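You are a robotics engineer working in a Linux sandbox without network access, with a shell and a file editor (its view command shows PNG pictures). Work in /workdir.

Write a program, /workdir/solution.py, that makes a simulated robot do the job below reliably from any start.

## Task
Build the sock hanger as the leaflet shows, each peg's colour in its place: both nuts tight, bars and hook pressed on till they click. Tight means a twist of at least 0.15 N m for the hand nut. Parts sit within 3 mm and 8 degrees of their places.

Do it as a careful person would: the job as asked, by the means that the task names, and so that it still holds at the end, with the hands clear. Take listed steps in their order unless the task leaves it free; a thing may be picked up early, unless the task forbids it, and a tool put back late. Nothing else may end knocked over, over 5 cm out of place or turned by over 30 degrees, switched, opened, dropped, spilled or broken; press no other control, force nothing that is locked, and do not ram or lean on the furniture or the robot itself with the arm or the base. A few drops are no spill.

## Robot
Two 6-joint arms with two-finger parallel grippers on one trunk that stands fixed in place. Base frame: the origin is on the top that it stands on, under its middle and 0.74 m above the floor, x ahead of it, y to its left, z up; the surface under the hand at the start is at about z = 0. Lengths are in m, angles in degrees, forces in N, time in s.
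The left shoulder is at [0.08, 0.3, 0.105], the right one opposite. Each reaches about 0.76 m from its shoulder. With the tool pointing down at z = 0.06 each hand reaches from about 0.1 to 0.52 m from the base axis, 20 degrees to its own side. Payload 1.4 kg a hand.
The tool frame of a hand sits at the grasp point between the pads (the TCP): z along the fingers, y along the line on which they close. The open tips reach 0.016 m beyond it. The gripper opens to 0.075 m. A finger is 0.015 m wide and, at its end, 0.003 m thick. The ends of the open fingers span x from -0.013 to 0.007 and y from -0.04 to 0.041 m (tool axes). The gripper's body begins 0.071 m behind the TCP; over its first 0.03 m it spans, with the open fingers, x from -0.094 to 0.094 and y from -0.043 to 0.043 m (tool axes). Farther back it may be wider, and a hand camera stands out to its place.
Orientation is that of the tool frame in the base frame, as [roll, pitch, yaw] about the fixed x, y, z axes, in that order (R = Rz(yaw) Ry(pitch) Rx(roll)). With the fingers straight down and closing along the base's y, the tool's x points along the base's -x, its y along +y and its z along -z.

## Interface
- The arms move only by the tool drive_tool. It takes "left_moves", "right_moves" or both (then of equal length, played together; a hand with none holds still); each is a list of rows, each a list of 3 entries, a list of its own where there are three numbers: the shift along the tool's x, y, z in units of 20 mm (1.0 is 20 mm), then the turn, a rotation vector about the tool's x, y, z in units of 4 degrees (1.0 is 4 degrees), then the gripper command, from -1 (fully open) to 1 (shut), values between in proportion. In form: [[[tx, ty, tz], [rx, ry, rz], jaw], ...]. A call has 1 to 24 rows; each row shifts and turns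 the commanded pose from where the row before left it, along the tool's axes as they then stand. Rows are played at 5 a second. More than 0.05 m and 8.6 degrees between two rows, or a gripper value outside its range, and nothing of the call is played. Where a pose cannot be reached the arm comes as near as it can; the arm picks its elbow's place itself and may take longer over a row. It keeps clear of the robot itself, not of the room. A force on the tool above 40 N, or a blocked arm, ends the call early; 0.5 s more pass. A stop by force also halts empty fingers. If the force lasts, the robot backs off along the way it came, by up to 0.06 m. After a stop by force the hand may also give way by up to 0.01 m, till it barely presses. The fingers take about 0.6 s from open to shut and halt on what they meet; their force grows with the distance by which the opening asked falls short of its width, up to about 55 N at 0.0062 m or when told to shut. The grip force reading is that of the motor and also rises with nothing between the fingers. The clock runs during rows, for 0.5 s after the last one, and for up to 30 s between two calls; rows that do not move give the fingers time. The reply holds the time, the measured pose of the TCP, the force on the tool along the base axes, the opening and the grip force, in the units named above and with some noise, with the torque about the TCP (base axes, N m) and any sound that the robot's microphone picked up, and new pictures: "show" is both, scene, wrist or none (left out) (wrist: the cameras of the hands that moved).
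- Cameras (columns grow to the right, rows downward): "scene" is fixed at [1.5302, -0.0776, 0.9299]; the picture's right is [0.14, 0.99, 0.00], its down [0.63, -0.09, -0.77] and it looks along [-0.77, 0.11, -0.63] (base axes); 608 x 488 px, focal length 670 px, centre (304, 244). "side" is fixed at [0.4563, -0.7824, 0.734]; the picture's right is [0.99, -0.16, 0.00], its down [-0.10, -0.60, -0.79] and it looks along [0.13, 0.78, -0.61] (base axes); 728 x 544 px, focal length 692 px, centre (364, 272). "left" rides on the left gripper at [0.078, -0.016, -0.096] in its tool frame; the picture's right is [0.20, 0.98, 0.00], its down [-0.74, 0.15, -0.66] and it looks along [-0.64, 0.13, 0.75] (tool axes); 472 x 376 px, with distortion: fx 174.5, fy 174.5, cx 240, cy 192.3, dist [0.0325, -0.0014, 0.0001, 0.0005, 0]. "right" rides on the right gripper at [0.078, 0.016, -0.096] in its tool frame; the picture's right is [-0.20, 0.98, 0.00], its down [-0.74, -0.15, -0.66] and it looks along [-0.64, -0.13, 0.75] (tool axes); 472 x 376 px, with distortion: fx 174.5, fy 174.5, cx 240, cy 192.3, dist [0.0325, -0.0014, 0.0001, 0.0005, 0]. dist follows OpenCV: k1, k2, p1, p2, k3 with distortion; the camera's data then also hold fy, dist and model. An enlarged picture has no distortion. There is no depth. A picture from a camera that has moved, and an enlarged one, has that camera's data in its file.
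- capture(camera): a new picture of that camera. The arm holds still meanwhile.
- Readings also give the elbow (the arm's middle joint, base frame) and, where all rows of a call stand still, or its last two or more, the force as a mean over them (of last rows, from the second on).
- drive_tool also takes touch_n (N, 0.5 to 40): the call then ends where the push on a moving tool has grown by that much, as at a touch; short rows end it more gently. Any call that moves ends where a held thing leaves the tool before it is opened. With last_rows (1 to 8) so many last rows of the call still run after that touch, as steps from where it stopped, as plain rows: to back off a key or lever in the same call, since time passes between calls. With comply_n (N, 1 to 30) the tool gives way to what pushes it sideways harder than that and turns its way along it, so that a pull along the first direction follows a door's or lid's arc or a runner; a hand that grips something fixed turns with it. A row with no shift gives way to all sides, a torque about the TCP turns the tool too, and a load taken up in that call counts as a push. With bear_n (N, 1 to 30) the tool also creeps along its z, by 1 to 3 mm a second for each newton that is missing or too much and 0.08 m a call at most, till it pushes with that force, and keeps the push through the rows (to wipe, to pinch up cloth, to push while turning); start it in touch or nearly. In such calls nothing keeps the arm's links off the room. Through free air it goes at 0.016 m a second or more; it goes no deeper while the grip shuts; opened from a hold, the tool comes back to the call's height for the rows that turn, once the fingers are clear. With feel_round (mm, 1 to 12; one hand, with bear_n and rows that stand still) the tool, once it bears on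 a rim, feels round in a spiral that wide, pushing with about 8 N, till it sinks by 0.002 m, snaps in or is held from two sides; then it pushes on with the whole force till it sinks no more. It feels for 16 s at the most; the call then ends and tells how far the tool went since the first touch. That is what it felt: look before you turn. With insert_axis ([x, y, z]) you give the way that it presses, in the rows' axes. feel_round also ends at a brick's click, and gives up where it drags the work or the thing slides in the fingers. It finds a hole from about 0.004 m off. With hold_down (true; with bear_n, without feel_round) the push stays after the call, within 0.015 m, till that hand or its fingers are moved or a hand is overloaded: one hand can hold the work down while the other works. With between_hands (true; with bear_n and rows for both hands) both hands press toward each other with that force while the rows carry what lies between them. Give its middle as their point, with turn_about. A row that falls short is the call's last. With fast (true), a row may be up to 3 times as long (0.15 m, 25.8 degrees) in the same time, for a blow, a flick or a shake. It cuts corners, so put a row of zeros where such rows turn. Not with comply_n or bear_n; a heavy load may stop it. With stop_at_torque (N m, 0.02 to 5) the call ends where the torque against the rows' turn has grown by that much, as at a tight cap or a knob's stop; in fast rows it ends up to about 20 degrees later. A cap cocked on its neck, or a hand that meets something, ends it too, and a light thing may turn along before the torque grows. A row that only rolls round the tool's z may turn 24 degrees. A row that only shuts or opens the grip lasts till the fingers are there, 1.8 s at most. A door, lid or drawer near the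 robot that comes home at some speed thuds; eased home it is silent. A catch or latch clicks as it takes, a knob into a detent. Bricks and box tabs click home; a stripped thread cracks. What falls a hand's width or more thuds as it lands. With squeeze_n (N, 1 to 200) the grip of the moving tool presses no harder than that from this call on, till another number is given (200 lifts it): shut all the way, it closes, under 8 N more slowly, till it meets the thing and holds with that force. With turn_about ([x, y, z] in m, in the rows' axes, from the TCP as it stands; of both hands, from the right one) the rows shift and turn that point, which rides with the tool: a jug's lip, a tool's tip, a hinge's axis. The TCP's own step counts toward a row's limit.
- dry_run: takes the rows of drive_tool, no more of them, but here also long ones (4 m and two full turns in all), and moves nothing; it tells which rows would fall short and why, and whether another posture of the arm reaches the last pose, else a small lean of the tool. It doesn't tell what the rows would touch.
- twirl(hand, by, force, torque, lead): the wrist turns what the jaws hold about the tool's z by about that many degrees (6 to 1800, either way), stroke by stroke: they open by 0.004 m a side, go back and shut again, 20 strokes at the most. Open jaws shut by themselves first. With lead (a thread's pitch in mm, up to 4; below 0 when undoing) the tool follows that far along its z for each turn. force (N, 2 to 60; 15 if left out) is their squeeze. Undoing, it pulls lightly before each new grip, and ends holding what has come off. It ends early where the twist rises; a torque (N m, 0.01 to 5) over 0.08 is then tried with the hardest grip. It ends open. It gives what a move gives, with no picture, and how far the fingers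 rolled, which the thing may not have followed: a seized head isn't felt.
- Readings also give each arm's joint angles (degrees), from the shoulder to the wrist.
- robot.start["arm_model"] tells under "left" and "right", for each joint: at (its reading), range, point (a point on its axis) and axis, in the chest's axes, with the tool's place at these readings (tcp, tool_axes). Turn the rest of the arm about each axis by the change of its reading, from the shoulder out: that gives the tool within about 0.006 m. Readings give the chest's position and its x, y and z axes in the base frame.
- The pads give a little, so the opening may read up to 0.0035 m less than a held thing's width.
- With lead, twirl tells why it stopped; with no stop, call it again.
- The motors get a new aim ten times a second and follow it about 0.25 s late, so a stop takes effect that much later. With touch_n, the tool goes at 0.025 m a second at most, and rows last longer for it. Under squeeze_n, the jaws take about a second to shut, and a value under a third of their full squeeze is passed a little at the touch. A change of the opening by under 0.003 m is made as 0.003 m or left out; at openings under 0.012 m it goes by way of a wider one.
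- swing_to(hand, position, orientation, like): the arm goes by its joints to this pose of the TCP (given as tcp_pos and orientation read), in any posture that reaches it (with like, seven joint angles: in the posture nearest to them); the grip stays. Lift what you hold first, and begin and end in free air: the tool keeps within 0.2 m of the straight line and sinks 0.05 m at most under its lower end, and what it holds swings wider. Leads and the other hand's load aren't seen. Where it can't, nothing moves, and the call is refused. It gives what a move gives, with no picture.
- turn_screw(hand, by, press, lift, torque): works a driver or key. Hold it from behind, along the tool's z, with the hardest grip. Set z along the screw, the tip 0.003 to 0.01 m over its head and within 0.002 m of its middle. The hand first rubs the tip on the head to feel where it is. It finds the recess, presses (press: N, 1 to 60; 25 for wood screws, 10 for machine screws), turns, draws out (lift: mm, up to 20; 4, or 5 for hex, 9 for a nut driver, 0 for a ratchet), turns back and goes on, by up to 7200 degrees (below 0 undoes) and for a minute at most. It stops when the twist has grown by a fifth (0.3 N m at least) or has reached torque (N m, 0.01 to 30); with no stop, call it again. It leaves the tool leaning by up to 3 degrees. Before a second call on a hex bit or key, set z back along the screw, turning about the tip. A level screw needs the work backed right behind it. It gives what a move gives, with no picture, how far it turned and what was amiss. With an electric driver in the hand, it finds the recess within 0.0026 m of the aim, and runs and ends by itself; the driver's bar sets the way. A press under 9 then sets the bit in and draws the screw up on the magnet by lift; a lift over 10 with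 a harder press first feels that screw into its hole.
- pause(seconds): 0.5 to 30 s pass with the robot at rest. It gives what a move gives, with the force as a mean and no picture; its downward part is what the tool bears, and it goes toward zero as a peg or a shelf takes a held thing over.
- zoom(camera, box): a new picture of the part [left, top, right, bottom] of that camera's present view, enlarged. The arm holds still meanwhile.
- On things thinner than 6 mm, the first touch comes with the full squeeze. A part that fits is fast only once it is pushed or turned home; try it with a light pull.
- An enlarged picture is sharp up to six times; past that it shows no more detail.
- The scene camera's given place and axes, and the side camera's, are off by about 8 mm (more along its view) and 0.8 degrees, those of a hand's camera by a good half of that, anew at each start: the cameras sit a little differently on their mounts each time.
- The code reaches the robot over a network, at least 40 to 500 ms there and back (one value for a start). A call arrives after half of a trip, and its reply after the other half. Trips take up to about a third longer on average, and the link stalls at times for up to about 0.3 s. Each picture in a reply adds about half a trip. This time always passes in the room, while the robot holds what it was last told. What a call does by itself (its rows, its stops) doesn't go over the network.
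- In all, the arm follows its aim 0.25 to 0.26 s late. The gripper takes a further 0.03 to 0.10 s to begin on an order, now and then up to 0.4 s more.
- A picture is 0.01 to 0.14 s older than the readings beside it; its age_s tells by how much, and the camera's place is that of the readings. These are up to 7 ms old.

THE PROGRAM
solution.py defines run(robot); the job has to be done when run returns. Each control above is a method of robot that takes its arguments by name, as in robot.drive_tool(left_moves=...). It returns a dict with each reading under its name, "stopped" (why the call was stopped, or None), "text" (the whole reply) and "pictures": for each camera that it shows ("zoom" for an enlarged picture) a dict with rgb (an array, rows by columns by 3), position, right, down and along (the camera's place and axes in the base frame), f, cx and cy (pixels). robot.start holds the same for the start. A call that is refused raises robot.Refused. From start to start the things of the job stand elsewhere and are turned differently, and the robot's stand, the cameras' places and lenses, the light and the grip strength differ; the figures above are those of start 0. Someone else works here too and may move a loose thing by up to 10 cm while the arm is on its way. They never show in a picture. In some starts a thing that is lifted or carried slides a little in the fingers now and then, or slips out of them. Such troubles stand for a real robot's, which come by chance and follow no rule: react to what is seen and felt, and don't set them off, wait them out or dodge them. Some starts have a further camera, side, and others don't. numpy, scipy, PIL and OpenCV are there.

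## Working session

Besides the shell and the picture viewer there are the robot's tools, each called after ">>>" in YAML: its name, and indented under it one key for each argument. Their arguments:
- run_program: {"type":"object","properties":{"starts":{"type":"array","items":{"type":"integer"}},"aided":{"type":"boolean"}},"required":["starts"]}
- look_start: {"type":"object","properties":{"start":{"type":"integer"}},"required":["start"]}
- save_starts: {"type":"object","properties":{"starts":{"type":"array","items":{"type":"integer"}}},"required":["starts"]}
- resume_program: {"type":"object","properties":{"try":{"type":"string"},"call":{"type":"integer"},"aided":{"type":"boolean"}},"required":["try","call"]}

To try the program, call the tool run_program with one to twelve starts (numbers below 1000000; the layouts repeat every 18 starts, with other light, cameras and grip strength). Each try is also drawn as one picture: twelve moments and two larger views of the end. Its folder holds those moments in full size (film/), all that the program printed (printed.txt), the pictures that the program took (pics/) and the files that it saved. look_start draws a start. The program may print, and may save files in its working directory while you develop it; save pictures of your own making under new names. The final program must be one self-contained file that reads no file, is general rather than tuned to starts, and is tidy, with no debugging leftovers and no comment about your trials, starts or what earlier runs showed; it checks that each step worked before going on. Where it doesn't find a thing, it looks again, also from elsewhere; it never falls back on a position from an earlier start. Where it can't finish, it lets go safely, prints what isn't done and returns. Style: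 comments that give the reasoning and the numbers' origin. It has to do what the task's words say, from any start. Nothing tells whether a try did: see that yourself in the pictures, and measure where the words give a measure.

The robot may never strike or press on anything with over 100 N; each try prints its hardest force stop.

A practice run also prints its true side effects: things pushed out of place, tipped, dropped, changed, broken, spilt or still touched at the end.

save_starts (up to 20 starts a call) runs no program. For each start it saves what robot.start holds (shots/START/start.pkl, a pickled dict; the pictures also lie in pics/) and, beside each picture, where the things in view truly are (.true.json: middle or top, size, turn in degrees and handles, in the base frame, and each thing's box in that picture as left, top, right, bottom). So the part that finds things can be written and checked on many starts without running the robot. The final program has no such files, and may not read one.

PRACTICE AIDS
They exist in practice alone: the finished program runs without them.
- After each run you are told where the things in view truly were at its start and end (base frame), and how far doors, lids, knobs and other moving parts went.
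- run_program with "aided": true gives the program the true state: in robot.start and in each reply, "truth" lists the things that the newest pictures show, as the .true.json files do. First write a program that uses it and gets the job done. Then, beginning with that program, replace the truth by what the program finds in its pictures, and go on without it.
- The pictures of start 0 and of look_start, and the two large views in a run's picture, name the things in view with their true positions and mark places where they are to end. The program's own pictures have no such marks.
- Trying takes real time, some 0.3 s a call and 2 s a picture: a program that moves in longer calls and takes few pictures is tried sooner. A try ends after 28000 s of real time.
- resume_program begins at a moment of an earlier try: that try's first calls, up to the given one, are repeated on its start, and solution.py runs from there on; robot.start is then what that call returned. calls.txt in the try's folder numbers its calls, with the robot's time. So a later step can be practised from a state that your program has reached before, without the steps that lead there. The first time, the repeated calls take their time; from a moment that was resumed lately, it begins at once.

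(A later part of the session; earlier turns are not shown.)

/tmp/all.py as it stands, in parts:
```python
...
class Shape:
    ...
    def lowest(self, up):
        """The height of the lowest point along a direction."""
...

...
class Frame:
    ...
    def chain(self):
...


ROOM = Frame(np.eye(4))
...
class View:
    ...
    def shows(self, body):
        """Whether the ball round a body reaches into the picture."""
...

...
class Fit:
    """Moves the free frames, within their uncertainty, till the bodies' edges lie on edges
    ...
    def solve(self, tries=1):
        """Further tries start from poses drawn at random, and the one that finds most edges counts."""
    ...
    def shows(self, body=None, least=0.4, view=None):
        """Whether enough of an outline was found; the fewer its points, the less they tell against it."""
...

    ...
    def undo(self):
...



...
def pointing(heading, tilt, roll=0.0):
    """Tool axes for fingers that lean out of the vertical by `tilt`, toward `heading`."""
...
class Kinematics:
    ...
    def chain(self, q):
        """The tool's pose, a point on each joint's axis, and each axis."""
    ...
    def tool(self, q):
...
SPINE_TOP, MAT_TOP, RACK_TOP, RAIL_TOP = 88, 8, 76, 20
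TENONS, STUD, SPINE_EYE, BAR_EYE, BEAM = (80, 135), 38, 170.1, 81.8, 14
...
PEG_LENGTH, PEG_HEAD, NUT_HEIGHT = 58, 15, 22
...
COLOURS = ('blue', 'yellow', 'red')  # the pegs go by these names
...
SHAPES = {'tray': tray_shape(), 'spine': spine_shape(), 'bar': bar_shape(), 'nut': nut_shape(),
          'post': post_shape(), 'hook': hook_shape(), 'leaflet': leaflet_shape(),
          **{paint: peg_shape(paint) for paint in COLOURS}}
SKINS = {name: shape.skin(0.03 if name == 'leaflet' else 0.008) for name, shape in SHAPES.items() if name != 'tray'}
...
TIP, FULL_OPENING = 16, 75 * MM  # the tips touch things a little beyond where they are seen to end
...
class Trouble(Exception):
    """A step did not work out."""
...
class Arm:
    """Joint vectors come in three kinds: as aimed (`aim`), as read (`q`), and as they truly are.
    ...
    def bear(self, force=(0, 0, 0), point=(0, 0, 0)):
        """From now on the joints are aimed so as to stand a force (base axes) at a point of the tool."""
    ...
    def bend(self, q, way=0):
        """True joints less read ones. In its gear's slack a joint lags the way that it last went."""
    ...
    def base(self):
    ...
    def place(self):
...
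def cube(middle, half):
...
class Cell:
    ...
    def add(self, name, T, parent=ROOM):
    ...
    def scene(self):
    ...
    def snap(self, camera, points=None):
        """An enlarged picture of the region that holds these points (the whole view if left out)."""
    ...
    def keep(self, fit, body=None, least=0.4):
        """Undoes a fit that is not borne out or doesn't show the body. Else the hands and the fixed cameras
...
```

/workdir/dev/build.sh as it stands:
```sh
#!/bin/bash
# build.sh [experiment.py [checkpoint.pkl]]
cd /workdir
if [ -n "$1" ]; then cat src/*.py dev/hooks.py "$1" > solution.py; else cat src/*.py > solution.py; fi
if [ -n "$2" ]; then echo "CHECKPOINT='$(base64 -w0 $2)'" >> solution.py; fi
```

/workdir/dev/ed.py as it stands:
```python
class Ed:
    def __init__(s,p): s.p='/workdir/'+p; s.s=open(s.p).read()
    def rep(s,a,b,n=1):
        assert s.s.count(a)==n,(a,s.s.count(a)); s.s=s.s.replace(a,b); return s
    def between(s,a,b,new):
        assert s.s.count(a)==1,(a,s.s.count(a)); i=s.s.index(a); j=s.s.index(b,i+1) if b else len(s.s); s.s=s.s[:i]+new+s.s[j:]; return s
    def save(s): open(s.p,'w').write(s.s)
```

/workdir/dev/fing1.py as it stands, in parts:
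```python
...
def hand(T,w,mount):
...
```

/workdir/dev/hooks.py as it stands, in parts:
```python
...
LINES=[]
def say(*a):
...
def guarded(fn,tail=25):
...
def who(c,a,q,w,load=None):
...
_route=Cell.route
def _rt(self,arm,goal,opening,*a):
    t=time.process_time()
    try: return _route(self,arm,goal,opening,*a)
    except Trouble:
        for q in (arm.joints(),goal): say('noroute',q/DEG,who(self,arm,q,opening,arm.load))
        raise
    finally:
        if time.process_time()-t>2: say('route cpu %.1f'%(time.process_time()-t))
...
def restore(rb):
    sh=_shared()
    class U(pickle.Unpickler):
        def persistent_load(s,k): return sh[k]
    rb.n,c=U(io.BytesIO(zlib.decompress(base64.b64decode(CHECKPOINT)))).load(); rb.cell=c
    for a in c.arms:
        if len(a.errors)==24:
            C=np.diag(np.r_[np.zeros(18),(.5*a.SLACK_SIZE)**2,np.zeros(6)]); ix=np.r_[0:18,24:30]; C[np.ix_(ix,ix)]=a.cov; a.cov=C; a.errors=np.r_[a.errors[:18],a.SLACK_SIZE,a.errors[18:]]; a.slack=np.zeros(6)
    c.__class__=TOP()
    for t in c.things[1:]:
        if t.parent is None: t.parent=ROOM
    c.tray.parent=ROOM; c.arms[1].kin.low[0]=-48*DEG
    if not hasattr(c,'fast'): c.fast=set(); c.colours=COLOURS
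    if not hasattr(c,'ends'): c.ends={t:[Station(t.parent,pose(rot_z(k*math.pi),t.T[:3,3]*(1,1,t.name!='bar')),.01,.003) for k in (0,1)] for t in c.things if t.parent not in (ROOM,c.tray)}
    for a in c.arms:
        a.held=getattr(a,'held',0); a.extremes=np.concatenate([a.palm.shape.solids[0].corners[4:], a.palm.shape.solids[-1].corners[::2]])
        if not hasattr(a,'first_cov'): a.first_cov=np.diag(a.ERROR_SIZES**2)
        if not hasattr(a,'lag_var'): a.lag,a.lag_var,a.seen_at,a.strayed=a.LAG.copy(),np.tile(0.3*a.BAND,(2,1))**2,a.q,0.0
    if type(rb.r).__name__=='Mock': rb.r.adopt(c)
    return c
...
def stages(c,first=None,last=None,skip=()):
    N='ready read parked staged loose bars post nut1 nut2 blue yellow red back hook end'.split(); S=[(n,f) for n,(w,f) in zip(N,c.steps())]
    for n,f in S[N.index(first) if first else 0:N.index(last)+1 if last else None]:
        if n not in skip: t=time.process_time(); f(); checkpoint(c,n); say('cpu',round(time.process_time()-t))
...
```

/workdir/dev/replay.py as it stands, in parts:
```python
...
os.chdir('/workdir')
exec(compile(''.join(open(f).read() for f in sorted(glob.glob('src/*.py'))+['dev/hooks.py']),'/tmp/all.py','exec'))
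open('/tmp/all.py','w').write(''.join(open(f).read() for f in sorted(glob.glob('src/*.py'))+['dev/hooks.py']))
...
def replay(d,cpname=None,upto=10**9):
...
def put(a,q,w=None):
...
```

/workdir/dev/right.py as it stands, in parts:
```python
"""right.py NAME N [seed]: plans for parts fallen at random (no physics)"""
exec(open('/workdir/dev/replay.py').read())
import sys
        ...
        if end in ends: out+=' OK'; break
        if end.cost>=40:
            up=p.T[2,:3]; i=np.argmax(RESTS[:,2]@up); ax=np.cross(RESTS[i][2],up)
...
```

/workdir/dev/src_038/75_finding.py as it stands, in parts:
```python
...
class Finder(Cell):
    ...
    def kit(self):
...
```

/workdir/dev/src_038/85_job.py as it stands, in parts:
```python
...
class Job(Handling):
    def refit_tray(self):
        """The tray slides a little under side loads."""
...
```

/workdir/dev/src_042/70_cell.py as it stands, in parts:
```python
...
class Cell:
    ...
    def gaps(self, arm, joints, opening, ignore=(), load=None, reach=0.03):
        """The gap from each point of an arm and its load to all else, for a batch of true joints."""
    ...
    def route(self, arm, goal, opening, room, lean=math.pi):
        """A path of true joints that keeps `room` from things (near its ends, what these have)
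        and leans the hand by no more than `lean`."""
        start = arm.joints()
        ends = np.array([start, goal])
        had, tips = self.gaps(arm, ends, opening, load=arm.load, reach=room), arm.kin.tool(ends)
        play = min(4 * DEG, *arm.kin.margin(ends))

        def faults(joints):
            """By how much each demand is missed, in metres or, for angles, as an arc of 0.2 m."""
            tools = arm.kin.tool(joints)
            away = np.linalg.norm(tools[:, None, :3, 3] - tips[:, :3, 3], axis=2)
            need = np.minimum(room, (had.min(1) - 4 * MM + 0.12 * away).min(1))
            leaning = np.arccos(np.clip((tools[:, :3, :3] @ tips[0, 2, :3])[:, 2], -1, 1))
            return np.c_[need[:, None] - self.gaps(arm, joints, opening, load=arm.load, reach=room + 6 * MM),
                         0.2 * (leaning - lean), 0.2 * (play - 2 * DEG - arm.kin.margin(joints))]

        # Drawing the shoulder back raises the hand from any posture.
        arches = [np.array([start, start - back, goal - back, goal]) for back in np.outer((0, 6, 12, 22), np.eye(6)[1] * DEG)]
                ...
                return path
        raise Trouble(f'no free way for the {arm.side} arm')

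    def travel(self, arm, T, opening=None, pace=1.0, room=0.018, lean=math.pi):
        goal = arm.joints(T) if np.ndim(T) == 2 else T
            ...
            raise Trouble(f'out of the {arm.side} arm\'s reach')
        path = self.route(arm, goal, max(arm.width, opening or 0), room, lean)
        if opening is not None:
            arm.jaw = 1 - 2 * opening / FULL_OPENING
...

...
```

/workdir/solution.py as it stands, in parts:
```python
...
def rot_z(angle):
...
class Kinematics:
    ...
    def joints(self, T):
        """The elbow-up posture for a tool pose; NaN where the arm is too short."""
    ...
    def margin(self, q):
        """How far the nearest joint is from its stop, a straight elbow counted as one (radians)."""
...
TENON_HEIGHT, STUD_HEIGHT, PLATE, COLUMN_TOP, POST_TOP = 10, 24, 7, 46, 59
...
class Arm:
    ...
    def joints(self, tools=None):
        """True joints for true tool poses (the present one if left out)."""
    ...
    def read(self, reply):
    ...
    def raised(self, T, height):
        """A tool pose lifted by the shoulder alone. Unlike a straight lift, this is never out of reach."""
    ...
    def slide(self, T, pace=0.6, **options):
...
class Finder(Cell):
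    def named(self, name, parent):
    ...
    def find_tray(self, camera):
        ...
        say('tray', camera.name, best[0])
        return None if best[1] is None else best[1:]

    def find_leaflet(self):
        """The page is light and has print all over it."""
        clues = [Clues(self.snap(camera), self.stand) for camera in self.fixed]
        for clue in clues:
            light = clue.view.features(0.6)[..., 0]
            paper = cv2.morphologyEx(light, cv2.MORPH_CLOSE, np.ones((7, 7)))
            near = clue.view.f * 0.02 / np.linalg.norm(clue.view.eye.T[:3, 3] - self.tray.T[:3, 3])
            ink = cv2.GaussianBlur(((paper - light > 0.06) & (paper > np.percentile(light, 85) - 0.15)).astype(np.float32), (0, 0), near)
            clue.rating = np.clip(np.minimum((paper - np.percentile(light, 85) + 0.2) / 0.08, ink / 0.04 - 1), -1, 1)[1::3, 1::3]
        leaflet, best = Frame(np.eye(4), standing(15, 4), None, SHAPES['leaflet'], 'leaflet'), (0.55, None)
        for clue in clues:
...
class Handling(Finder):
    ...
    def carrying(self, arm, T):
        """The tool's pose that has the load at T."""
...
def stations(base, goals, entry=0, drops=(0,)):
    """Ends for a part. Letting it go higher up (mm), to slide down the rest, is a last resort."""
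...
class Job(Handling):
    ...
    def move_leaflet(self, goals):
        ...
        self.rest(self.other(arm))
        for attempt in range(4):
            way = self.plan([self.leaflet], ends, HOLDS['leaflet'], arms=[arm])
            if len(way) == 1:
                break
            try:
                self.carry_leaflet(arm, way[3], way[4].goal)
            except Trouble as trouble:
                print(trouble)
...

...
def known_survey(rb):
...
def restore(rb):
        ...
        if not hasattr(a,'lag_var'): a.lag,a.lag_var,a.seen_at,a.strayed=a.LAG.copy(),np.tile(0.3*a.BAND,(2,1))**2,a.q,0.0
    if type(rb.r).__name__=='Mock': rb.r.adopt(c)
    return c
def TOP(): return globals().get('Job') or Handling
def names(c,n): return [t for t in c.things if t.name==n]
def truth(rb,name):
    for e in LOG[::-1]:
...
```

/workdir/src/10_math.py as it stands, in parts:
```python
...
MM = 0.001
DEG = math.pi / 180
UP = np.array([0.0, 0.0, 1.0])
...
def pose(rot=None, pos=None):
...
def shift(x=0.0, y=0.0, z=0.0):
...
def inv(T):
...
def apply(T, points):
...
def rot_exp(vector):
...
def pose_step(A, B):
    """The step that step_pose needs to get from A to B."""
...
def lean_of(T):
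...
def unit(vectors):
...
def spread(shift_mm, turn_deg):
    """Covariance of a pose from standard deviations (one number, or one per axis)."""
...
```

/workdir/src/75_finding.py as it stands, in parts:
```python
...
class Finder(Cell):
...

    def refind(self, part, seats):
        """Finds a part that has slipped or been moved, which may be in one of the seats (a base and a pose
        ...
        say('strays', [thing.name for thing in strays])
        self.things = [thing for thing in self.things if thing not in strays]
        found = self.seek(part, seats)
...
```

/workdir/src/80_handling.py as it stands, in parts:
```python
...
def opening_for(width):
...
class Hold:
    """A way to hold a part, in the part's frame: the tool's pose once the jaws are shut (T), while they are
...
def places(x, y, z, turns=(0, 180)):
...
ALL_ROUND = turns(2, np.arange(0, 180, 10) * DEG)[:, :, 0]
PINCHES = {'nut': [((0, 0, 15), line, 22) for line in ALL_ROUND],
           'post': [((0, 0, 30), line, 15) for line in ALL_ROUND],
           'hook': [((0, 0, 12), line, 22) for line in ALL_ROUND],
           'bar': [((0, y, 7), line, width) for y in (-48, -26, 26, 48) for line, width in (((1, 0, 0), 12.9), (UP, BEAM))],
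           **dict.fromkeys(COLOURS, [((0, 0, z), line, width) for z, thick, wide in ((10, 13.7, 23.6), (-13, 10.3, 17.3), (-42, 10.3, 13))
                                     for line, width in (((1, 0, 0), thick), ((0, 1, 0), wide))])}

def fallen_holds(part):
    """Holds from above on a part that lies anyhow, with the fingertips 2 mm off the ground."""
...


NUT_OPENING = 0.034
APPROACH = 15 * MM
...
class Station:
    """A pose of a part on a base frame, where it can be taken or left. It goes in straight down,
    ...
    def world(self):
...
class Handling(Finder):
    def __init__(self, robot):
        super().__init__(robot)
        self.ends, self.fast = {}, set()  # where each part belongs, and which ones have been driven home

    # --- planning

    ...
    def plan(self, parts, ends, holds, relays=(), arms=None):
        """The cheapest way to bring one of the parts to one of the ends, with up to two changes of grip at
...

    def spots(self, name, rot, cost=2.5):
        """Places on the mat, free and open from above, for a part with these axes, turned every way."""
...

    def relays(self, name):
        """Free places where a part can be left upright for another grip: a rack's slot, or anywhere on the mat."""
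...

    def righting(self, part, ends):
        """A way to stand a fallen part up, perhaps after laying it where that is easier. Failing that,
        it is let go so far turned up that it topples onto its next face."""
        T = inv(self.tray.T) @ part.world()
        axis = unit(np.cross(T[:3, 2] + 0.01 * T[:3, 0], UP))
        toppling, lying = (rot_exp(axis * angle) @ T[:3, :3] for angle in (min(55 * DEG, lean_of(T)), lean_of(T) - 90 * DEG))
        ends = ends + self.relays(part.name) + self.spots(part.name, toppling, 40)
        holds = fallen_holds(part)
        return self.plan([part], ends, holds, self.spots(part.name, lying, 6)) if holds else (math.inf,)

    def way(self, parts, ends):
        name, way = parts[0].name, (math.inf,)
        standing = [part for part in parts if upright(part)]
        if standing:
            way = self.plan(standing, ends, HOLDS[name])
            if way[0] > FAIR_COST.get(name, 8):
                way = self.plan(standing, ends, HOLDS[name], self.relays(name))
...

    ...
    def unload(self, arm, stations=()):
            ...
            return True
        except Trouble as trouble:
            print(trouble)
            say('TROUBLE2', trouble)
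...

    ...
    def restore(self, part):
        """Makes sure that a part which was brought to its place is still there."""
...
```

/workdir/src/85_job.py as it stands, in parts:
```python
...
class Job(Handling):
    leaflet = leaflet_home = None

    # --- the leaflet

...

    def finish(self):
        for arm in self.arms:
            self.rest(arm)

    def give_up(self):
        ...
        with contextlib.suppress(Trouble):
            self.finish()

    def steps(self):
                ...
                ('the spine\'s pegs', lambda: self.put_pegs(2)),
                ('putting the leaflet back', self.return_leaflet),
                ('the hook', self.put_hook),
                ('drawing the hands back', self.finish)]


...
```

```bash
cd /workdir; cat > /tmp/p5.py <<'EOF'
import sys; sys.path.insert(0,'/workdir/dev')
from ed import Ed
e=Ed('src/80_handling.py')
e.between("    def spots(self","    def relays(self",'''    def spots(self, name, rot, cost=2.5, lift=0.0):
        """Places, free and open from above, for a part with these axes, turned every way: on the mat and,
        a little dearer, on the bare table where the leaflet stood."""
        rest, ways = pose(rot, (lift - SHAPES[name].lowest(rot[2])) * UP), range(0, 360, 30)
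        Ts = np.array([T @ rest for x in range(-340, 341, 40) for y in range(-100, 101, 40) for T in places(x, y, MAT_TOP, ways)])
        outline = (SKINS[name] @ Ts[:, :3, :3].transpose(0, 2, 1) + Ts[:, None, :3, 3]) * (1, 1, 0)
        points = np.hstack([outline + 0.028 * UP, outline + 0.08 * UP])
        gap = np.min([thing.shape.gap(apply(inv(thing.world()) @ self.tray.T, points)).min(1)
                      for thing in self.things if thing.parent not in (arm.hand for arm in self.arms)], 0)
        out = [Station(self.tray, T, cost=cost) for T in Ts[(gap > 0.015) & np.all(np.abs(outline[..., :2]) < (0.365, 0.122), (1, 2))]]
        if self.leaflet_home is not None:
            out += [Station(self.tray, inv(self.tray.T) @ self.leaflet_home @ T @ rest, cost=cost + 3)
                    for x in range(-150, 151, 60) for y in (-70, -130) for T in places(x, y, 0, ways)]
        return out

''')
e.rep("""        self.ends, self.fast = {}, set()  # where each part belongs, and which ones have been driven home
""","""        self.ends, self.fast = {}, set()  # where each part belongs, and which ones have been driven home
        self.leaflet_home = None  # where the leaflet belongs, while it is away
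""")
e.rep("for y in (-48, -26, 26, 48) for line, width in (((1, 0, 0), 12.9), (UP, BEAM))],",
"""for y in (-85, -48, -26, 26, 48, 85)
                   for line, width in (((1, 0, 0), 19.7 if abs(y) > BAR_EYE else 12.9), (UP, BEAM))],""")
e.rep("PINCHES = {'nut': [((0, 0, 15), line, 22) for line in ALL_ROUND],","PINCHES = {'nut': [((0, 0, 15), line, 22) for line in ALL_ROUND] + [((0, 0, 11), UP, NUT_HEIGHT)],")
e.between("def fallen_holds(part):","NUT_OPENING =",'''def fallen_holds(part, askew=(0,), tilts=range(-42, 67, 3)):
    """Holds from above on a part that lies anyhow, with the fingertips 2 mm off the ground."""
    up, out = part.world()[2, :3], []
    for (point, line, width), side in itertools.product(PINCHES[part.name], (-1, 1)):
        point, line = np.array(point) * MM, side * np.array(line)
        top, slant = unit(up - (up @ line) * line), abs(up @ line)
        tips = cube((0, 0, TIP * MM), (6 * MM, opening_for(width * MM) / 2, 0))
        for tilt in tilts if slant < 0.4 else ():
            T = pose(np.c_[np.cross(line, top), line, top] @ pointing(0, tilt * DEG), point) @ shift(z=(6 - TIP) * MM)
            T[:3, 3] += top * max(0.0, part.shape.lowest(up) + 2 * MM - (apply(T, tips) @ up).min())
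            out += [Hold(T, width * MM, 6 * slant + 0.02 * abs(tilt - 15) + 0.15 * abs(turn) + 30 * np.linalg.norm(point - part.shape.middle),
                         pose(rot_exp(top * turn * DEG), point) @ shift(*-point) @ T) for turn in askew]
    return out


''')
e.between("    def righting(self","    def way(self",'''    def righting(self, part, ends):
        """A way to stand a fallen part up, perhaps after laying it where that is easier. Failing that, it is
        let go so far turned up that it topples onto its next face; or it is first fetched into the open."""
        T, holds = inv(self.tray.T) @ part.world(), fallen_holds(part)
        if not holds:
            return (math.inf,)
        axis = unit(np.cross(T[:3, 2] + 0.01 * T[:3, 0], UP))
        toppling, lying = (rot_exp(axis * angle) @ T[:3, :3] for angle in (min(60 * DEG, lean_of(T)), lean_of(T) - 90 * DEG))
        ends = ends + self.relays(part.name) + self.spots(part.name, toppling, 30, 6 * MM)
        way = self.plan([part], ends, holds, self.spots(part.name, lying, 6, 2 * MM))
        if way[0] > 60:
            holds = fallen_holds(part, range(-36, 37, 12), range(-42, 67, 6))
            way = min(way, self.plan([part], self.spots(part.name, T[:3, :3], 50, 2 * MM)[::-7], holds), key=lambda way: way[0])
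        return way

''')
e.save()
e=Ed('src/85_job.py')
e.rep("    leaflet = leaflet_home = None\n\n","")
e.save()
EOF
python3 /tmp/p5.py; sed -i "s/        if end.cost>=40:/        if end.cost>=6 and lean_of(p.T)>.1:/" dev/right.py
export OMP_NUM_THREADS=1 OPENBLAS_NUM_THREADS=1; (timeout 560 python3 dev/right.py blue 24 > /tmp/o1.txt 2>&1 &) ; timeout 560 python3 dev/right.py bar 14; sleep 5; cat /tmp/o1.txt
```

```text
bar rest1 at [98.72 50.49] yaw 329: r63.1>180~180 l52.4>180~180 l50.7>120~90 r16.4>90~90 r6.7>0 OK cpu45
bar rest4 at [-136.23   50.52] yaw 309: l16.9>90~90 r2.8>0 OK cpu8
bar rest4 at [-99.04  37.54] yaw 10: l16.5>90~90 r2.8>0 OK cpu9
bar rest4 at [  7.31 109.39] yaw 222: l62.9>90~90 r3.0>0 OK cpu6
bar rest5 at [49.19 85.69] yaw 112: l19.7>90~90 r2.9>0 OK cpu8
bar rest5 at [-11.46 -23.84] yaw 214: l9.1>0 OK cpu3
bar rest5 at [105.51 -91.52] yaw 82: r16.0>90~90 r3.0>0 OK cpu12
bar rest4 at [125.52 -66.11] yaw 108: r6.7>0 OK cpu3
bar rest5 at [104.29 108.92] yaw 153: FAIL cpu4
bar rest5 at [160.67  -0.57] yaw 166: r19.4>90~90 r3.1>0 OK cpu8
bar rest4 at [20.01 51.59] yaw 283: l62.0>90~90 l20.0>90~90 r2.8>0 OK cpu14
bar rest5 at [-102.88   50.38] yaw 336: r8.2>0 OK cpu3
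bar rest5 at [-143.97   80.  ] yaw 348: l15.6>90~90 r2.9>0 OK cpu8
bar rest5 at [160.76   2.81] yaw 6: r6.8>0 OK cpu3
blue rest5 at [-203.55   68.92] yaw 15: FAIL cpu4
blue rest3 at [74.5  9.6] yaw 218: FAIL cpu2
blue rest5 at [ 124.39 -102.61] yaw 1: r64.7>90~90 l12.0>90~90 l5.8>1 OK cpu8
blue rest4 at [-198.96  -82.66] yaw 152: l73.3>90~90 l12.0>90~90 l5.7>1 OK cpu10
blue rest2 at [ 30.   -25.59] yaw 233: FAIL cpu4
blue rest2 at [43.68 41.46] yaw 247: l57.3>90~90 l5.4>2 OK cpu3
blue rest4 at [71.38  5.58] yaw 49: l38.4>90~90 r18.8>90~90 l3.4>5 OK cpu8
blue rest4 at [-84.47  20.75] yaw 206: FAIL cpu4
blue rest2 at [-121.41   27.1 ] yaw 320: FAIL cpu4
blue rest4 at [ 96.97 -57.34] yaw 300: FAIL cpu3
blue rest4 at [-151.39  -10.93] yaw 121: FAIL cpu8
blue rest2 at [-189.71  -21.  ] yaw 83: FAIL cpu5
blue rest3 at [-93.51  37.84] yaw 209: l30.2>90~90 l18.8>90~90 r8.1>0 r19.9>2 OK cpu12
blue rest5 at [-67.61 -86.79] yaw 339: r16.7>90~90 l5.7>3 OK cpu4
blue rest2 at [162.29  -0.02] yaw 159: FAIL cpu2
blue rest4 at [178.09  98.77] yaw 223: FAIL cpu1
blue rest3 at [-3.57 62.87] yaw 179: FAIL cpu2
blue rest4 at [67.35 95.05] yaw 264: FAIL cpu2
blue rest4 at [ 167.49 -106.76] yaw 334: r57.1>90~90 l2.8>1 OK cpu3
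blue rest3 at [163.31 -77.27] yaw 353: r20.4>90~90 r8.3>0 OK cpu5
blue rest4 at [-22.8  -58.88] yaw 296: r16.7>90~90 l5.6>1 OK cpu3
blue rest5 at [-194.2    51.04] yaw 335: FAIL cpu6
blue rest5 at [  70.5  -106.48] yaw 10: l16.4>90~90 l6.1>1 OK cpu3
blue rest4 at [-184.23   75.09] yaw 334: FAIL cpu6
```

```bash
cd /workdir; cat > /tmp/p6.py <<'EOF'
import sys; sys.path.insert(0,'/workdir/dev')
from ed import Ed
e=Ed('src/80_handling.py')
e.rep("if way[0] > 60:","if way[0] > 80:")
e.rep("T[:3, :3], 50, 2 * MM)[::-7]","T[:3, :3], 70, 2 * MM)[::-7]")
e.save()
e=Ed('src/75_finding.py')
e.between("    def refind(self","        self.things = [thing for thing in self.things if thing not in strays]",'''    def strays(self, things, region):
        """Those of the things that the fixed cameras don't show where they are thought to be."""
        views, out = [self.snap(camera, region) for camera in self.fixed], []
        for thing in things:
            thing.cov = spread(1.5, 1.5)
            fit = Fit(views, [thing], self.scene(), [thing]).solve()
            fit.undo()
            out += [] if fit.shows(thing, 0.45) else [thing]
        say('strays', [thing.name for thing in out])
        return out

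    def refind(self, part, seats):
        """Finds a part that has slipped or been moved, which may be in one of the seats (a base and a pose
        on it each), and then any loose neighbour that is no longer where it was."""
        self.things.remove(part)
        self.refit_tray()
        loose = [thing for thing in self.things if thing.parent is self.tray and thing is not self.spine]
        strays = self.strays(loose, cube(part.world()[:3, 3] * (1, 1, 0.4), (0.16, 0.16, 0.05)))
''')
e.save()
e=Ed('src/85_job.py')
e.rep('''    def finish(self):
        for arm in self.arms:
            self.rest(arm)
''','''    def clear_hands(self):
        for arm in self.arms:
            self.rest(arm)

    def look_over(self):
        """With the hands clear, makes sure that each part is still in its place."""
        self.clear_hands()
        region = apply(self.spine.world(), cube((0, 0, 0.02), (0.19, 0.1, 0.08)))
        self.spine.cov = spread(0.7, (2.5, 0.2, 0.2))
        self.keep(self.fit([(camera, region) for camera in self.fixed], [self.spine], self.kit()))
        for part in self.strays([part for part in self.ends if self.spine in part.chain()], region):
            self.restore(part)
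        self.clear_hands()
''')
e.rep("            self.finish()\n","            self.clear_hands()\n")
e.rep("""                ('putting the leaflet back', self.return_leaflet),""","""                ('looking the hanger over', self.look_over),
                ('putting the leaflet back', self.return_leaflet),""")
e.rep("('drawing the hands back', self.finish)","('the last look', self.look_over)")
e.rep("""    except Trouble as trouble:
        print(f'Stopped, as {trouble}. Not done:'""","""    except Exception as trouble:  # whatever it is, the hands are not to be left holding something
        print(f'Stopped, as {trouble}. Not done:'""")
e.save()
e=Ed('dev/hooks.py')
e.rep("yellow red back hook end","yellow red over back hook end")
e.rep("    if not hasattr(c,'fast')","    if not hasattr(c,'leaflet_home'): c.leaflet_home=None\n    if not hasattr(c,'fast')")
e.save()
EOF
python3 /tmp/p6.py; cat dev/e25.py; cat dev/mock.py | head -90
cat > dev/e29.py <<'EOF'
# full run with deliberate drops, to exercise the recovery
def main(rb):
    c=Job(rb); rb.cell=c
    rng=np.random.default_rng(int(abs(sum(rb.start['right_tcp_pos'])*1e5))+SEED); state={'jaw':None,'done':set()}
    P={'bar':.3,'post':.4,'nut':.3,'hook':.7,'blue':.4,'yellow':.4,'red':.4}
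    _attach=Handling.attach; _play=Arm.play; _bring=Handling.bring; _tighten=Job.tighten
    def attach(self,arm,part,hold):
        _attach(self,arm,part,hold)
        if id(part) not in state['done'] and rng.random()<P.get(part.name,0):
            state[id(part)]=(arm.hand.T[:3,3].copy(),rng.uniform(*((.05,.13) if part.name in COLOURS else (.025,.1))))
        state['done'].add(id(part))
    class R:
        Refused=rb.Refused
        def __init__(s,k,jaw): s.k,s.jaw=k,jaw
        def swing_to(s,**kw): return rb.swing_to(**kw)
        def drive_tool(s,**kw):
            for key in kw:
                if key.endswith('_moves'):
                    for row in kw[key][-2:]: row[2]=s.jaw
            return rb.drive_tool(**kw)
    def play(self,aims,**o):
        p=self.load; doom=state.get(id(p)); aims=list(aims)
        if doom and len(aims)>1:
            d=np.linalg.norm((self.base()@self.kin.tool(np.array([q+self.bend(q) for q in aims])))[:,:3,3]-doom[0],axis=1)
            if d.max()>doom[1]:
                k=int(np.argmax(d>doom[1])); del state[id(p)]; jaw=1-2*(self.held+.012)/FULL_OPENING
                self.robot=R(k,jaw)
                try: _play(self,aims[:k+2],**o)
                finally: self.robot=rb
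                self.jaw=jaw; self.load=None; p.T,p.parent=p.world(),ROOM; self.bear()
                say('DROP',p.name,round(doom[1]*1e3),(pose_step(c.tray.T,p.T)[:3]*1e3).round())
                raise Trouble(f'the {p.name} was let fall')
        return _play(self,aims,**o)
    def bring(self,parts,ends):
        try: return _bring(self,parts,ends)
        except Trouble as t:
            say('LOST',t)
            if parts[0].name not in COLOURS: raise
    def tighten(self,nut):
        if real: return _tighten(self,nut)
        self.fast.add(nut)
    real=rng.random()<.5
    Handling.attach,Arm.play,Handling.bring,Job.tighten=attach,play,bring,tighten
    N='ready read parked staged loose bars post nut1 nut2 blue yellow red over back hook end'.split()
    for n in N:
        try: stages(c,n,n)
        except Trouble as t:
            say('GAVE UP',n,t)
            if n in('ready','read','parked','loose'): raise
    say('summary',[l.split('] ')[1][:40] for l in LINES if 'DROP' in l or 'LOST' in l or 'GAVE' in l])
SEED=0
run=guarded(main,1)
EOF
```

```text
def main(rb):
    c=known_survey(rb); c.colours=COLOURS
    left,right=c.arms
    left.slide(shift(z=0.04) @ left.hand.T); right.slide(shift(0, -0.01, 0.03) @ right.hand.T); c.rest(right)
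    stages(c,'parked')
run=guarded(main,0)
"""Kinematic stand-in for the robot: catches Python errors and joint limits before a real run."""
import pickle,sys,os,numpy as np,time
src=open('solution.py').read(); G={}; exec(compile(src,'solution.py','exec'),G); globals().update({k:v for k,v in G.items() if not k.startswith('__')})
class Mock:
    class Refused(Exception): pass
    def __init__(s,n=1):
        s.start=pickle.load(open(f'shots/{n}/start.pkl','rb')); s.t=0; s.n=0; s.pics=0; s.w={'left':.075,'right':.075}
        s.T={h:pose(Rotation.from_euler('xyz',s.start[h+'_orientation'],degrees=True).as_matrix(),s.start[h+'_tcp_pos']) for h in ('left','right')}
        s.K={h:Kinematics(s.start['arm_model'][h],s.start['chest position']) for h in s.T}
        s.mount={h:inv(s.T[h])@camera_pose(s.start['pictures'][h]) for h in s.T}
        s.q={h:s.K[h].joints(s.T[h]) for h in s.T}
    def adopt(s,c):
        for a in c.arms: s.q[a.side]=a.q.copy(); s.T[a.side]=a.kin.tool(a.q if a.aim is None else a.aim); s.w[a.side]=a.width
    def track(s,h):
        c=s.K[h].joints(s.T[h]); assert np.all(np.isfinite(c)); s.q[h]=np.clip(s.q[h],c-Arm.LAG[1],c-Arm.LAG[0])
    def reply(s,show=()):
        r={k:v for k,v in s.start.items() if k not in('pictures','arm_model')}; r['time']=s.t; s.n+=1; r['pictures']={}; R={}; r['text']=''; r.update({'heard':'snap'} if any(a.outer[0][2]>9 for a in getattr(Spy.me.cell,'arms',[])) else {})
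        for h in s.T:
            R[h]=T=s.K[h].tool(s.q[h]); r[h+'_grip_width']=s.w[h]
            r[h+'_tcp_pos']=T[:3,3].tolist(); r[h+'_orientation']=Rotation.from_matrix(T[:3,:3]).as_euler('xyz',degrees=True).tolist(); r[h+'_joint angles']=s.K[h].to_reading(s.q[h])
        for c in show:
            p=dict(s.start['pictures'][c]); s.pics+=1; p['rgb']=p['rgb']*0+100
            if c in s.T:
                E=R[c]@s.mount[c]; p.update(position=E[:3,3],right=E[:3,0],down=E[:3,1],along=E[:3,2])
            r['pictures'][c]=p
        return r
    def drive_tool(s,left_moves=None,right_moves=None,show=None,**kw):
        for h,rows in (('left',left_moves),('right',right_moves)):
            if rows is None: continue
            assert 1<=len(rows)<=24
            k=3 if kw.get('fast') else 1
            for t,w,j in rows:
                assert np.linalg.norm(t)*.02<=.05*k and np.linalg.norm(w)*4<=8.6*k and -1<=j<=1,(t,w,j)
                s.T[h]=step_pose(s.T[h],np.r_[np.array(t)*.02,np.array(w)*4*DEG]); assert s.K[h].margin(s.K[h].joints(s.T[h]))>-.2; s.track(h); s.w[h]=(1-j)/2*.075
            n=len(rows); c=Spy.me.cell
            if c is not None:
                a=c.arms[h=='right']; P=apply(a.hand.T,np.c_[np.full(200,.003),np.linspace(-.02,.02,200),np.full(200,.007)])
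                for t in c.things:
                    if t.name not in('tray','spine'):
                        i=np.nonzero(t.shape.gap(apply(inv(t.world()),P))<.006)[0]
                        if len(i): s.w[h]=max(s.w[h],getattr(c,'expect',0) -(.0017 if t.name!='leaflet' else 0))
        s.t+=.2*n+.7; return s.reply([h for h,m in (('left',left_moves),('right',right_moves)) if m] if show=='wrist' else ())
    def swing_to(s,hand,position,orientation,like=None):
        s.T[hand]=pose(Rotation.from_euler('xyz',orientation,degrees=True).as_matrix(),position); s.t+=1; s.track(hand); return s.reply()
    def pause(s,seconds): s.t+=seconds; return s.reply()
    def capture(s,camera): return s.reply([camera])
    def zoom(s,camera,box):
        r=s.reply([camera]); s.t+=.2; return {'stopped':None,'text':'','pictures':{'zoom':r['pictures'][camera]}}
_g=Handling.grip
def _grip(self,arm,part,hold,*a,**k):
    self.expect=hold.width; return _g(self,arm,part,hold,*a,**k)
Handling.grip=_grip
_t=Handling.turn
def _turn(self,arm,tools,sq,pace,**k):
    self.expect=.022; t,s=_t(self,arm,tools,sq,pace,**k); return t,bool(k)
Handling.turn=_turn
_ml=Job.move_leaflet
def _mv(self,*a): self.expect=.003; return _ml(self,*a)
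Job.move_leaflet=_mv
# blank pictures: fits change nothing and claim success
_real=Fit.search
Fit.search=lambda self,scale:(_real(self,scale) if self.views[0].rgb.std()>1 else 0)
_sup=Fit.support
Fit.support=lambda self,body=None,view=None:(_sup(self,body,view) if self.views[0].rgb.std()>1 else (1.,200))
m=Mock(int(sys.argv[1]) if len(sys.argv)>1 else 1); os.chdir('/tmp'); t0=time.time(); run(m); print('mock ok: calls',m.n,'pictures',m.pics,'time',round(m.t),'cpu',round(time.time()-t0,1))
```

```bash
cd /workdir; python3 - <<'EOF'
import sys; sys.path.insert(0,'/workdir/dev')
from ed import Ed
e=Ed('dev/e29.py')
e.rep("    for n in N:\n","""    if type(rb.r).__name__=='Mock':
        c=known_survey(rb); c.colours=COLOURS; left,right=c.arms; N=N[2:]
        left.slide(shift(z=0.04) @ left.hand.T); right.slide(shift(0, -0.01, 0.03) @ right.hand.T); c.rest(right)
    for n in N:
""")
e.save()
EOF
export OMP_NUM_THREADS=1 OPENBLAS_NUM_THREADS=1; dev/build.sh dev/e25.py; mkdir -p /tmp/mk; cp solution.py /tmp/mk/s25.py; (timeout 500 python3 dev/mock.py 2 > /tmp/o1.txt 2>&1 &); sleep 3; dev/build.sh dev/e29.py; sed 's#os.chdir(./tmp.)#os.chdir("/tmp/mk")#' dev/mock.py > /tmp/mock2.py; timeout 560 python3 /tmp/mock2.py 4 2>&1 | tail -12 | cut -c1-600; tail -5 /tmp/o1.txt | cut -c1-250; grep -v "\] fit " /tmp/mk/trace.txt | grep "DROP\|LOST\|GAVE\|TROUBLE\|Error\|locate" | head -30 | cut -c1-200
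```

```text
no free way for the right arm
no free way for the right arm
no free way for the right arm
no free way for the right arm
no free way for the right arm
no free way for the right arm
no free way for the right arm
the blue was let fall
the red was let fall
the hook was let fall
[833 827s] summary ['DROP nut 70 [-23. 103. 107.]', 'LOST neither arm can take the nut to its', 'GAVE UP staged neither arm can take the ', 'DROP bar 97 [308.  13. 133.]', 'LOST neither arm can take the nut to its', 'GAVE UP nut2 neither arm can take the nu', 'DROP blue 69 [-227.   40.  192.]', 'LOST neither arm can take the blue to it', 'DROP red 115 [-238.  -31.  195.]', 'LOST neither arm can take the red to its', 'DROP hook 94 [-297.  -70.  158.]', 'LOST neither arm can take the hook to it', 'GAVE UP hook neither arm can take the ho']
mock ok: calls 833 pictures 358 time 827 cpu 487.0
[685 716s] cpu 9
[690 721s] strays []
[690 721s] checkpoint end
[690 721s] cpu 1
mock ok: calls 690 pictures 284 time 722 cpu 131.6
[42 56s] DROP nut 70 [-23. 103. 107.]
[42 56s] TROUBLE the nut was let fall
[50 58s] locate nut 1.05 [102.29   4.49   8.     0.     0.   -29.6 ]
[54 67s] locate nut 1.05 [-132.17  -10.26    8.      0.      0.    -87.57]
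[54 67s] LOST neither arm can take the nut to its place
[54 67s] GAVE UP staged neither arm can take the nut to its place
[138 141s] DROP bar 97 [308.  13. 133.]
[138 141s] TROUBLE the bar was let fall
[146 143s] locate bar 1.05 [557.57 150.88   0.9    0.     0.    71.24]
[151 148s] locate bar 1.01 [ 501.87 -225.28    0.9     0.      0.     58.99]
[179 171s] locate bar 1.05 [ -16.01 -427.46    0.9     0.      0.    136.01]
[183 181s] locate bar 1.02 [-133.08  -45.46   30.     -0.     -0.   -177.97]
[195 197s] TROUBLE no free way for the right arm
[212 210s] TROUBLE no free way for the right arm
[229 222s] TROUBLE no free way for the right arm
[246 235s] TROUBLE no free way for the right arm
[263 248s] TROUBLE no free way for the right arm
[280 260s] TROUBLE no free way for the right arm
[297 274s] TROUBLE no free way for the right arm
[314 287s] TROUBLE no free way for the right arm
[319 294s] TROUBLE2 no free way for the right arm
[328 300s] locate bar 1.05 [-216.49 -220.62    8.9     0.      0.    173.27]
[332 309s] locate bar 1.04 [-323.72  -27.43   23.1     0.      0.    172.82]
[515 496s] LOST neither arm can take the nut to its place
[515 496s] GAVE UP nut2 neither arm can take the nut to its place
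[582 572s] DROP blue 69 [-227.   40.  192.]
[582 572s] TROUBLE the blue was let fall
[590 574s] locate blue 1.05 [-279.29   46.21   67.8     0.      0.    135.68]
[595 584s] locate blue 1.05 [-107.31    2.15   67.8     0.      0.     13.64]
[595 584s] LOST neither arm can take the blue to its place
```

```bash
cd /workdir; grep -v "\] fit " /tmp/mk/trace.txt | awk -F'[][ ]' '$2>=183 && $2<=215' | cut -c1-260 | head -24
```

```text
[183 181s] locate bar 1.02 [-133.08  -45.46   30.     -0.     -0.   -177.97]
[185 181s] roll [7.85 3.81 7.35 6.86]
[185 181s] plan bar 2.4 130 [('right', [-133.0, -45.0, 30.0], (38, 92), 105), ('right', [135.0, -0.0, 91.0], (38, 90), 54)]
[192 194s]   grip [ 0.02 -0.26 -0.16]
[195 197s] noroute [ 47.02   4.11 121.43  14.47  -0.     0.  ] {'tray0': 10.8, 'spine1': 11.9, 'bar2': 23.8, 'bar3': 25.2, 'nut19': 19.4}
[195 197s] noroute [ 10.87  30.95  68.23  47.99 -20.18 -28.13] {'tray0': 29.7, 'spine1': 15.7}
[195 197s] route cpu 6.5
[195 197s] TROUBLE no free way for the right arm
[203 202s] bar [0. 0. 0. 0. 0. 0.] spine [0. 0. 0. 0. 0. 0.]
[203 202s] plan bar 2.5 130 [('right', [-133.0, -45.0, 30.0], (41, 92), 109), ('right', [135.0, -0.0, 91.0], (41, 90), 60)]
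[209 207s]   grip [0.01 0.01 0.13]
[212 210s] noroute [ 47.02   2.35 124.96   9.65  -0.     0.  ] {'tray0': 10.8, 'spine1': 11.9, 'bar2': 23.8, 'bar3': 28.0, 'nut19': 19.4}
[212 210s] noroute [ 10.26  28.36  73.48  42.64 -21.94 -27.63] {'tray0': 29.7, 'spine1': 15.7}
[212 210s] route cpu 6.4
[212 210s] TROUBLE no free way for the right arm
```

```bash
cd /workdir; cat > /tmp/p7.py <<'EOF'
import sys; sys.path.insert(0,'/workdir/dev')
from ed import Ed
e=Ed('src/70_cell.py')
e.rep("""        raise Trouble(f'no free way for the {arm.side} arm')

""","""        return None

    def draw_back(self, arm):
        \"\"\"Draws a load out from under things, level and toward the wrist, if that way is free.\"\"\"
        T = shift(*-0.06 * unit((arm.hand.T[:3, 2] + 0.3 * (arm.hand.T[:3, 3] - arm.kin.base)) * (1, 1, 0))) @ arm.hand.T
        path = arm.line(arm.hand.T, T)
        free = arm.load is not None and arm.kin.margin(path).min() > 0 and self.gaps(arm, path[1:], arm.width, load=arm.load).min() > MM
        if free:
            arm.slide(T, 0.4)
        return free

""")
e.rep("""        path = self.route(arm, goal, max(arm.width, opening or 0), room, lean)
""","""        for attempt in range(4):
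            path = self.route(arm, goal, max(arm.width, opening or 0), room, lean)
            if path is not None:
                break
            if attempt == 3 or not self.draw_back(arm):
                raise Trouble(f'no free way for the {arm.side} arm')
""")
e.rep("""        and leans the hand by no more than `lean`.\"\"\"""","""        and leans the hand by no more than `lean`; None if none is found.\"\"\"""")
e.save()
e=Ed('dev/hooks.py')
e.rep("""    try: return _route(self,arm,goal,opening,*a)
    except Trouble:
        for q in (arm.joints(),goal): say('noroute',q/DEG,who(self,arm,q,opening,arm.load))
        raise
""","""    try:
        r=_route(self,arm,goal,opening,*a)
        for q in (arm.joints(),goal) if r is None else (): say('noroute',q/DEG,who(self,arm,q,opening,arm.load))
        return r
""")
e.save()
EOF
python3 /tmp/p7.py
cat > /tmp/t5.py <<'EOF'
exec(open('/workdir/dev/replay.py').read())
c=replay('041_start4','staged'); arm=c.arms[1]; bar=c.named('bar',c.tray)[0]
bar.T=pose(rot_z(-178*DEG),np.array([-.133,-.045,.008])); ends=stations(c.spine,places(135,0,0),TENON_HEIGHT,[3])
put(c.arms[0],c.HOME['left'])
a,st,h,end=c.way([bar],ends); put(a,bar.world()@h.reach,h.width); c.attach(a,bar,h); put(a,a.raised(a.hand.T,.015))
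def sl(T,*k,**kw): print('slide'); put(a,T)
a.slide=sl; a.follow=lambda p,pace: (print('follow',len(p)),{'stopped':None})[1]
c.travel(a,c.carrying(a,shift(z=.022)@end.world())); print('\n'.join(LINES)[-900:])
EOF
export OMP_NUM_THREADS=1 OPENBLAS_NUM_THREADS=1; python3 /tmp/t5.py; dev/build.sh dev/e29.py; timeout 200 python3 - <<'EOF'
src=open('/workdir/solution.py').read(); compile(src,'s','exec'); print('ok')
EOF
```

```text
slide
follow 84
[86 0s] plan bar 3.5 274 [('right', [-133.0, -45.0, 8.0], (35, 91), 105), ('right', [135.0, 0.0, 91.0], (35, 89), 51)]
[86 0s] noroute [ 47.07   7.72 121.14  13.95   0.39   0.56] {'own': 23.7, 'tray0': 10.8}
[86 0s] noroute [ 11.1   32.7   64.3   52.66 -18.35 -28.27] {'tray0': 29.7, 'spine1': 15.7}
[86 0s] route cpu 6.3
ok
```

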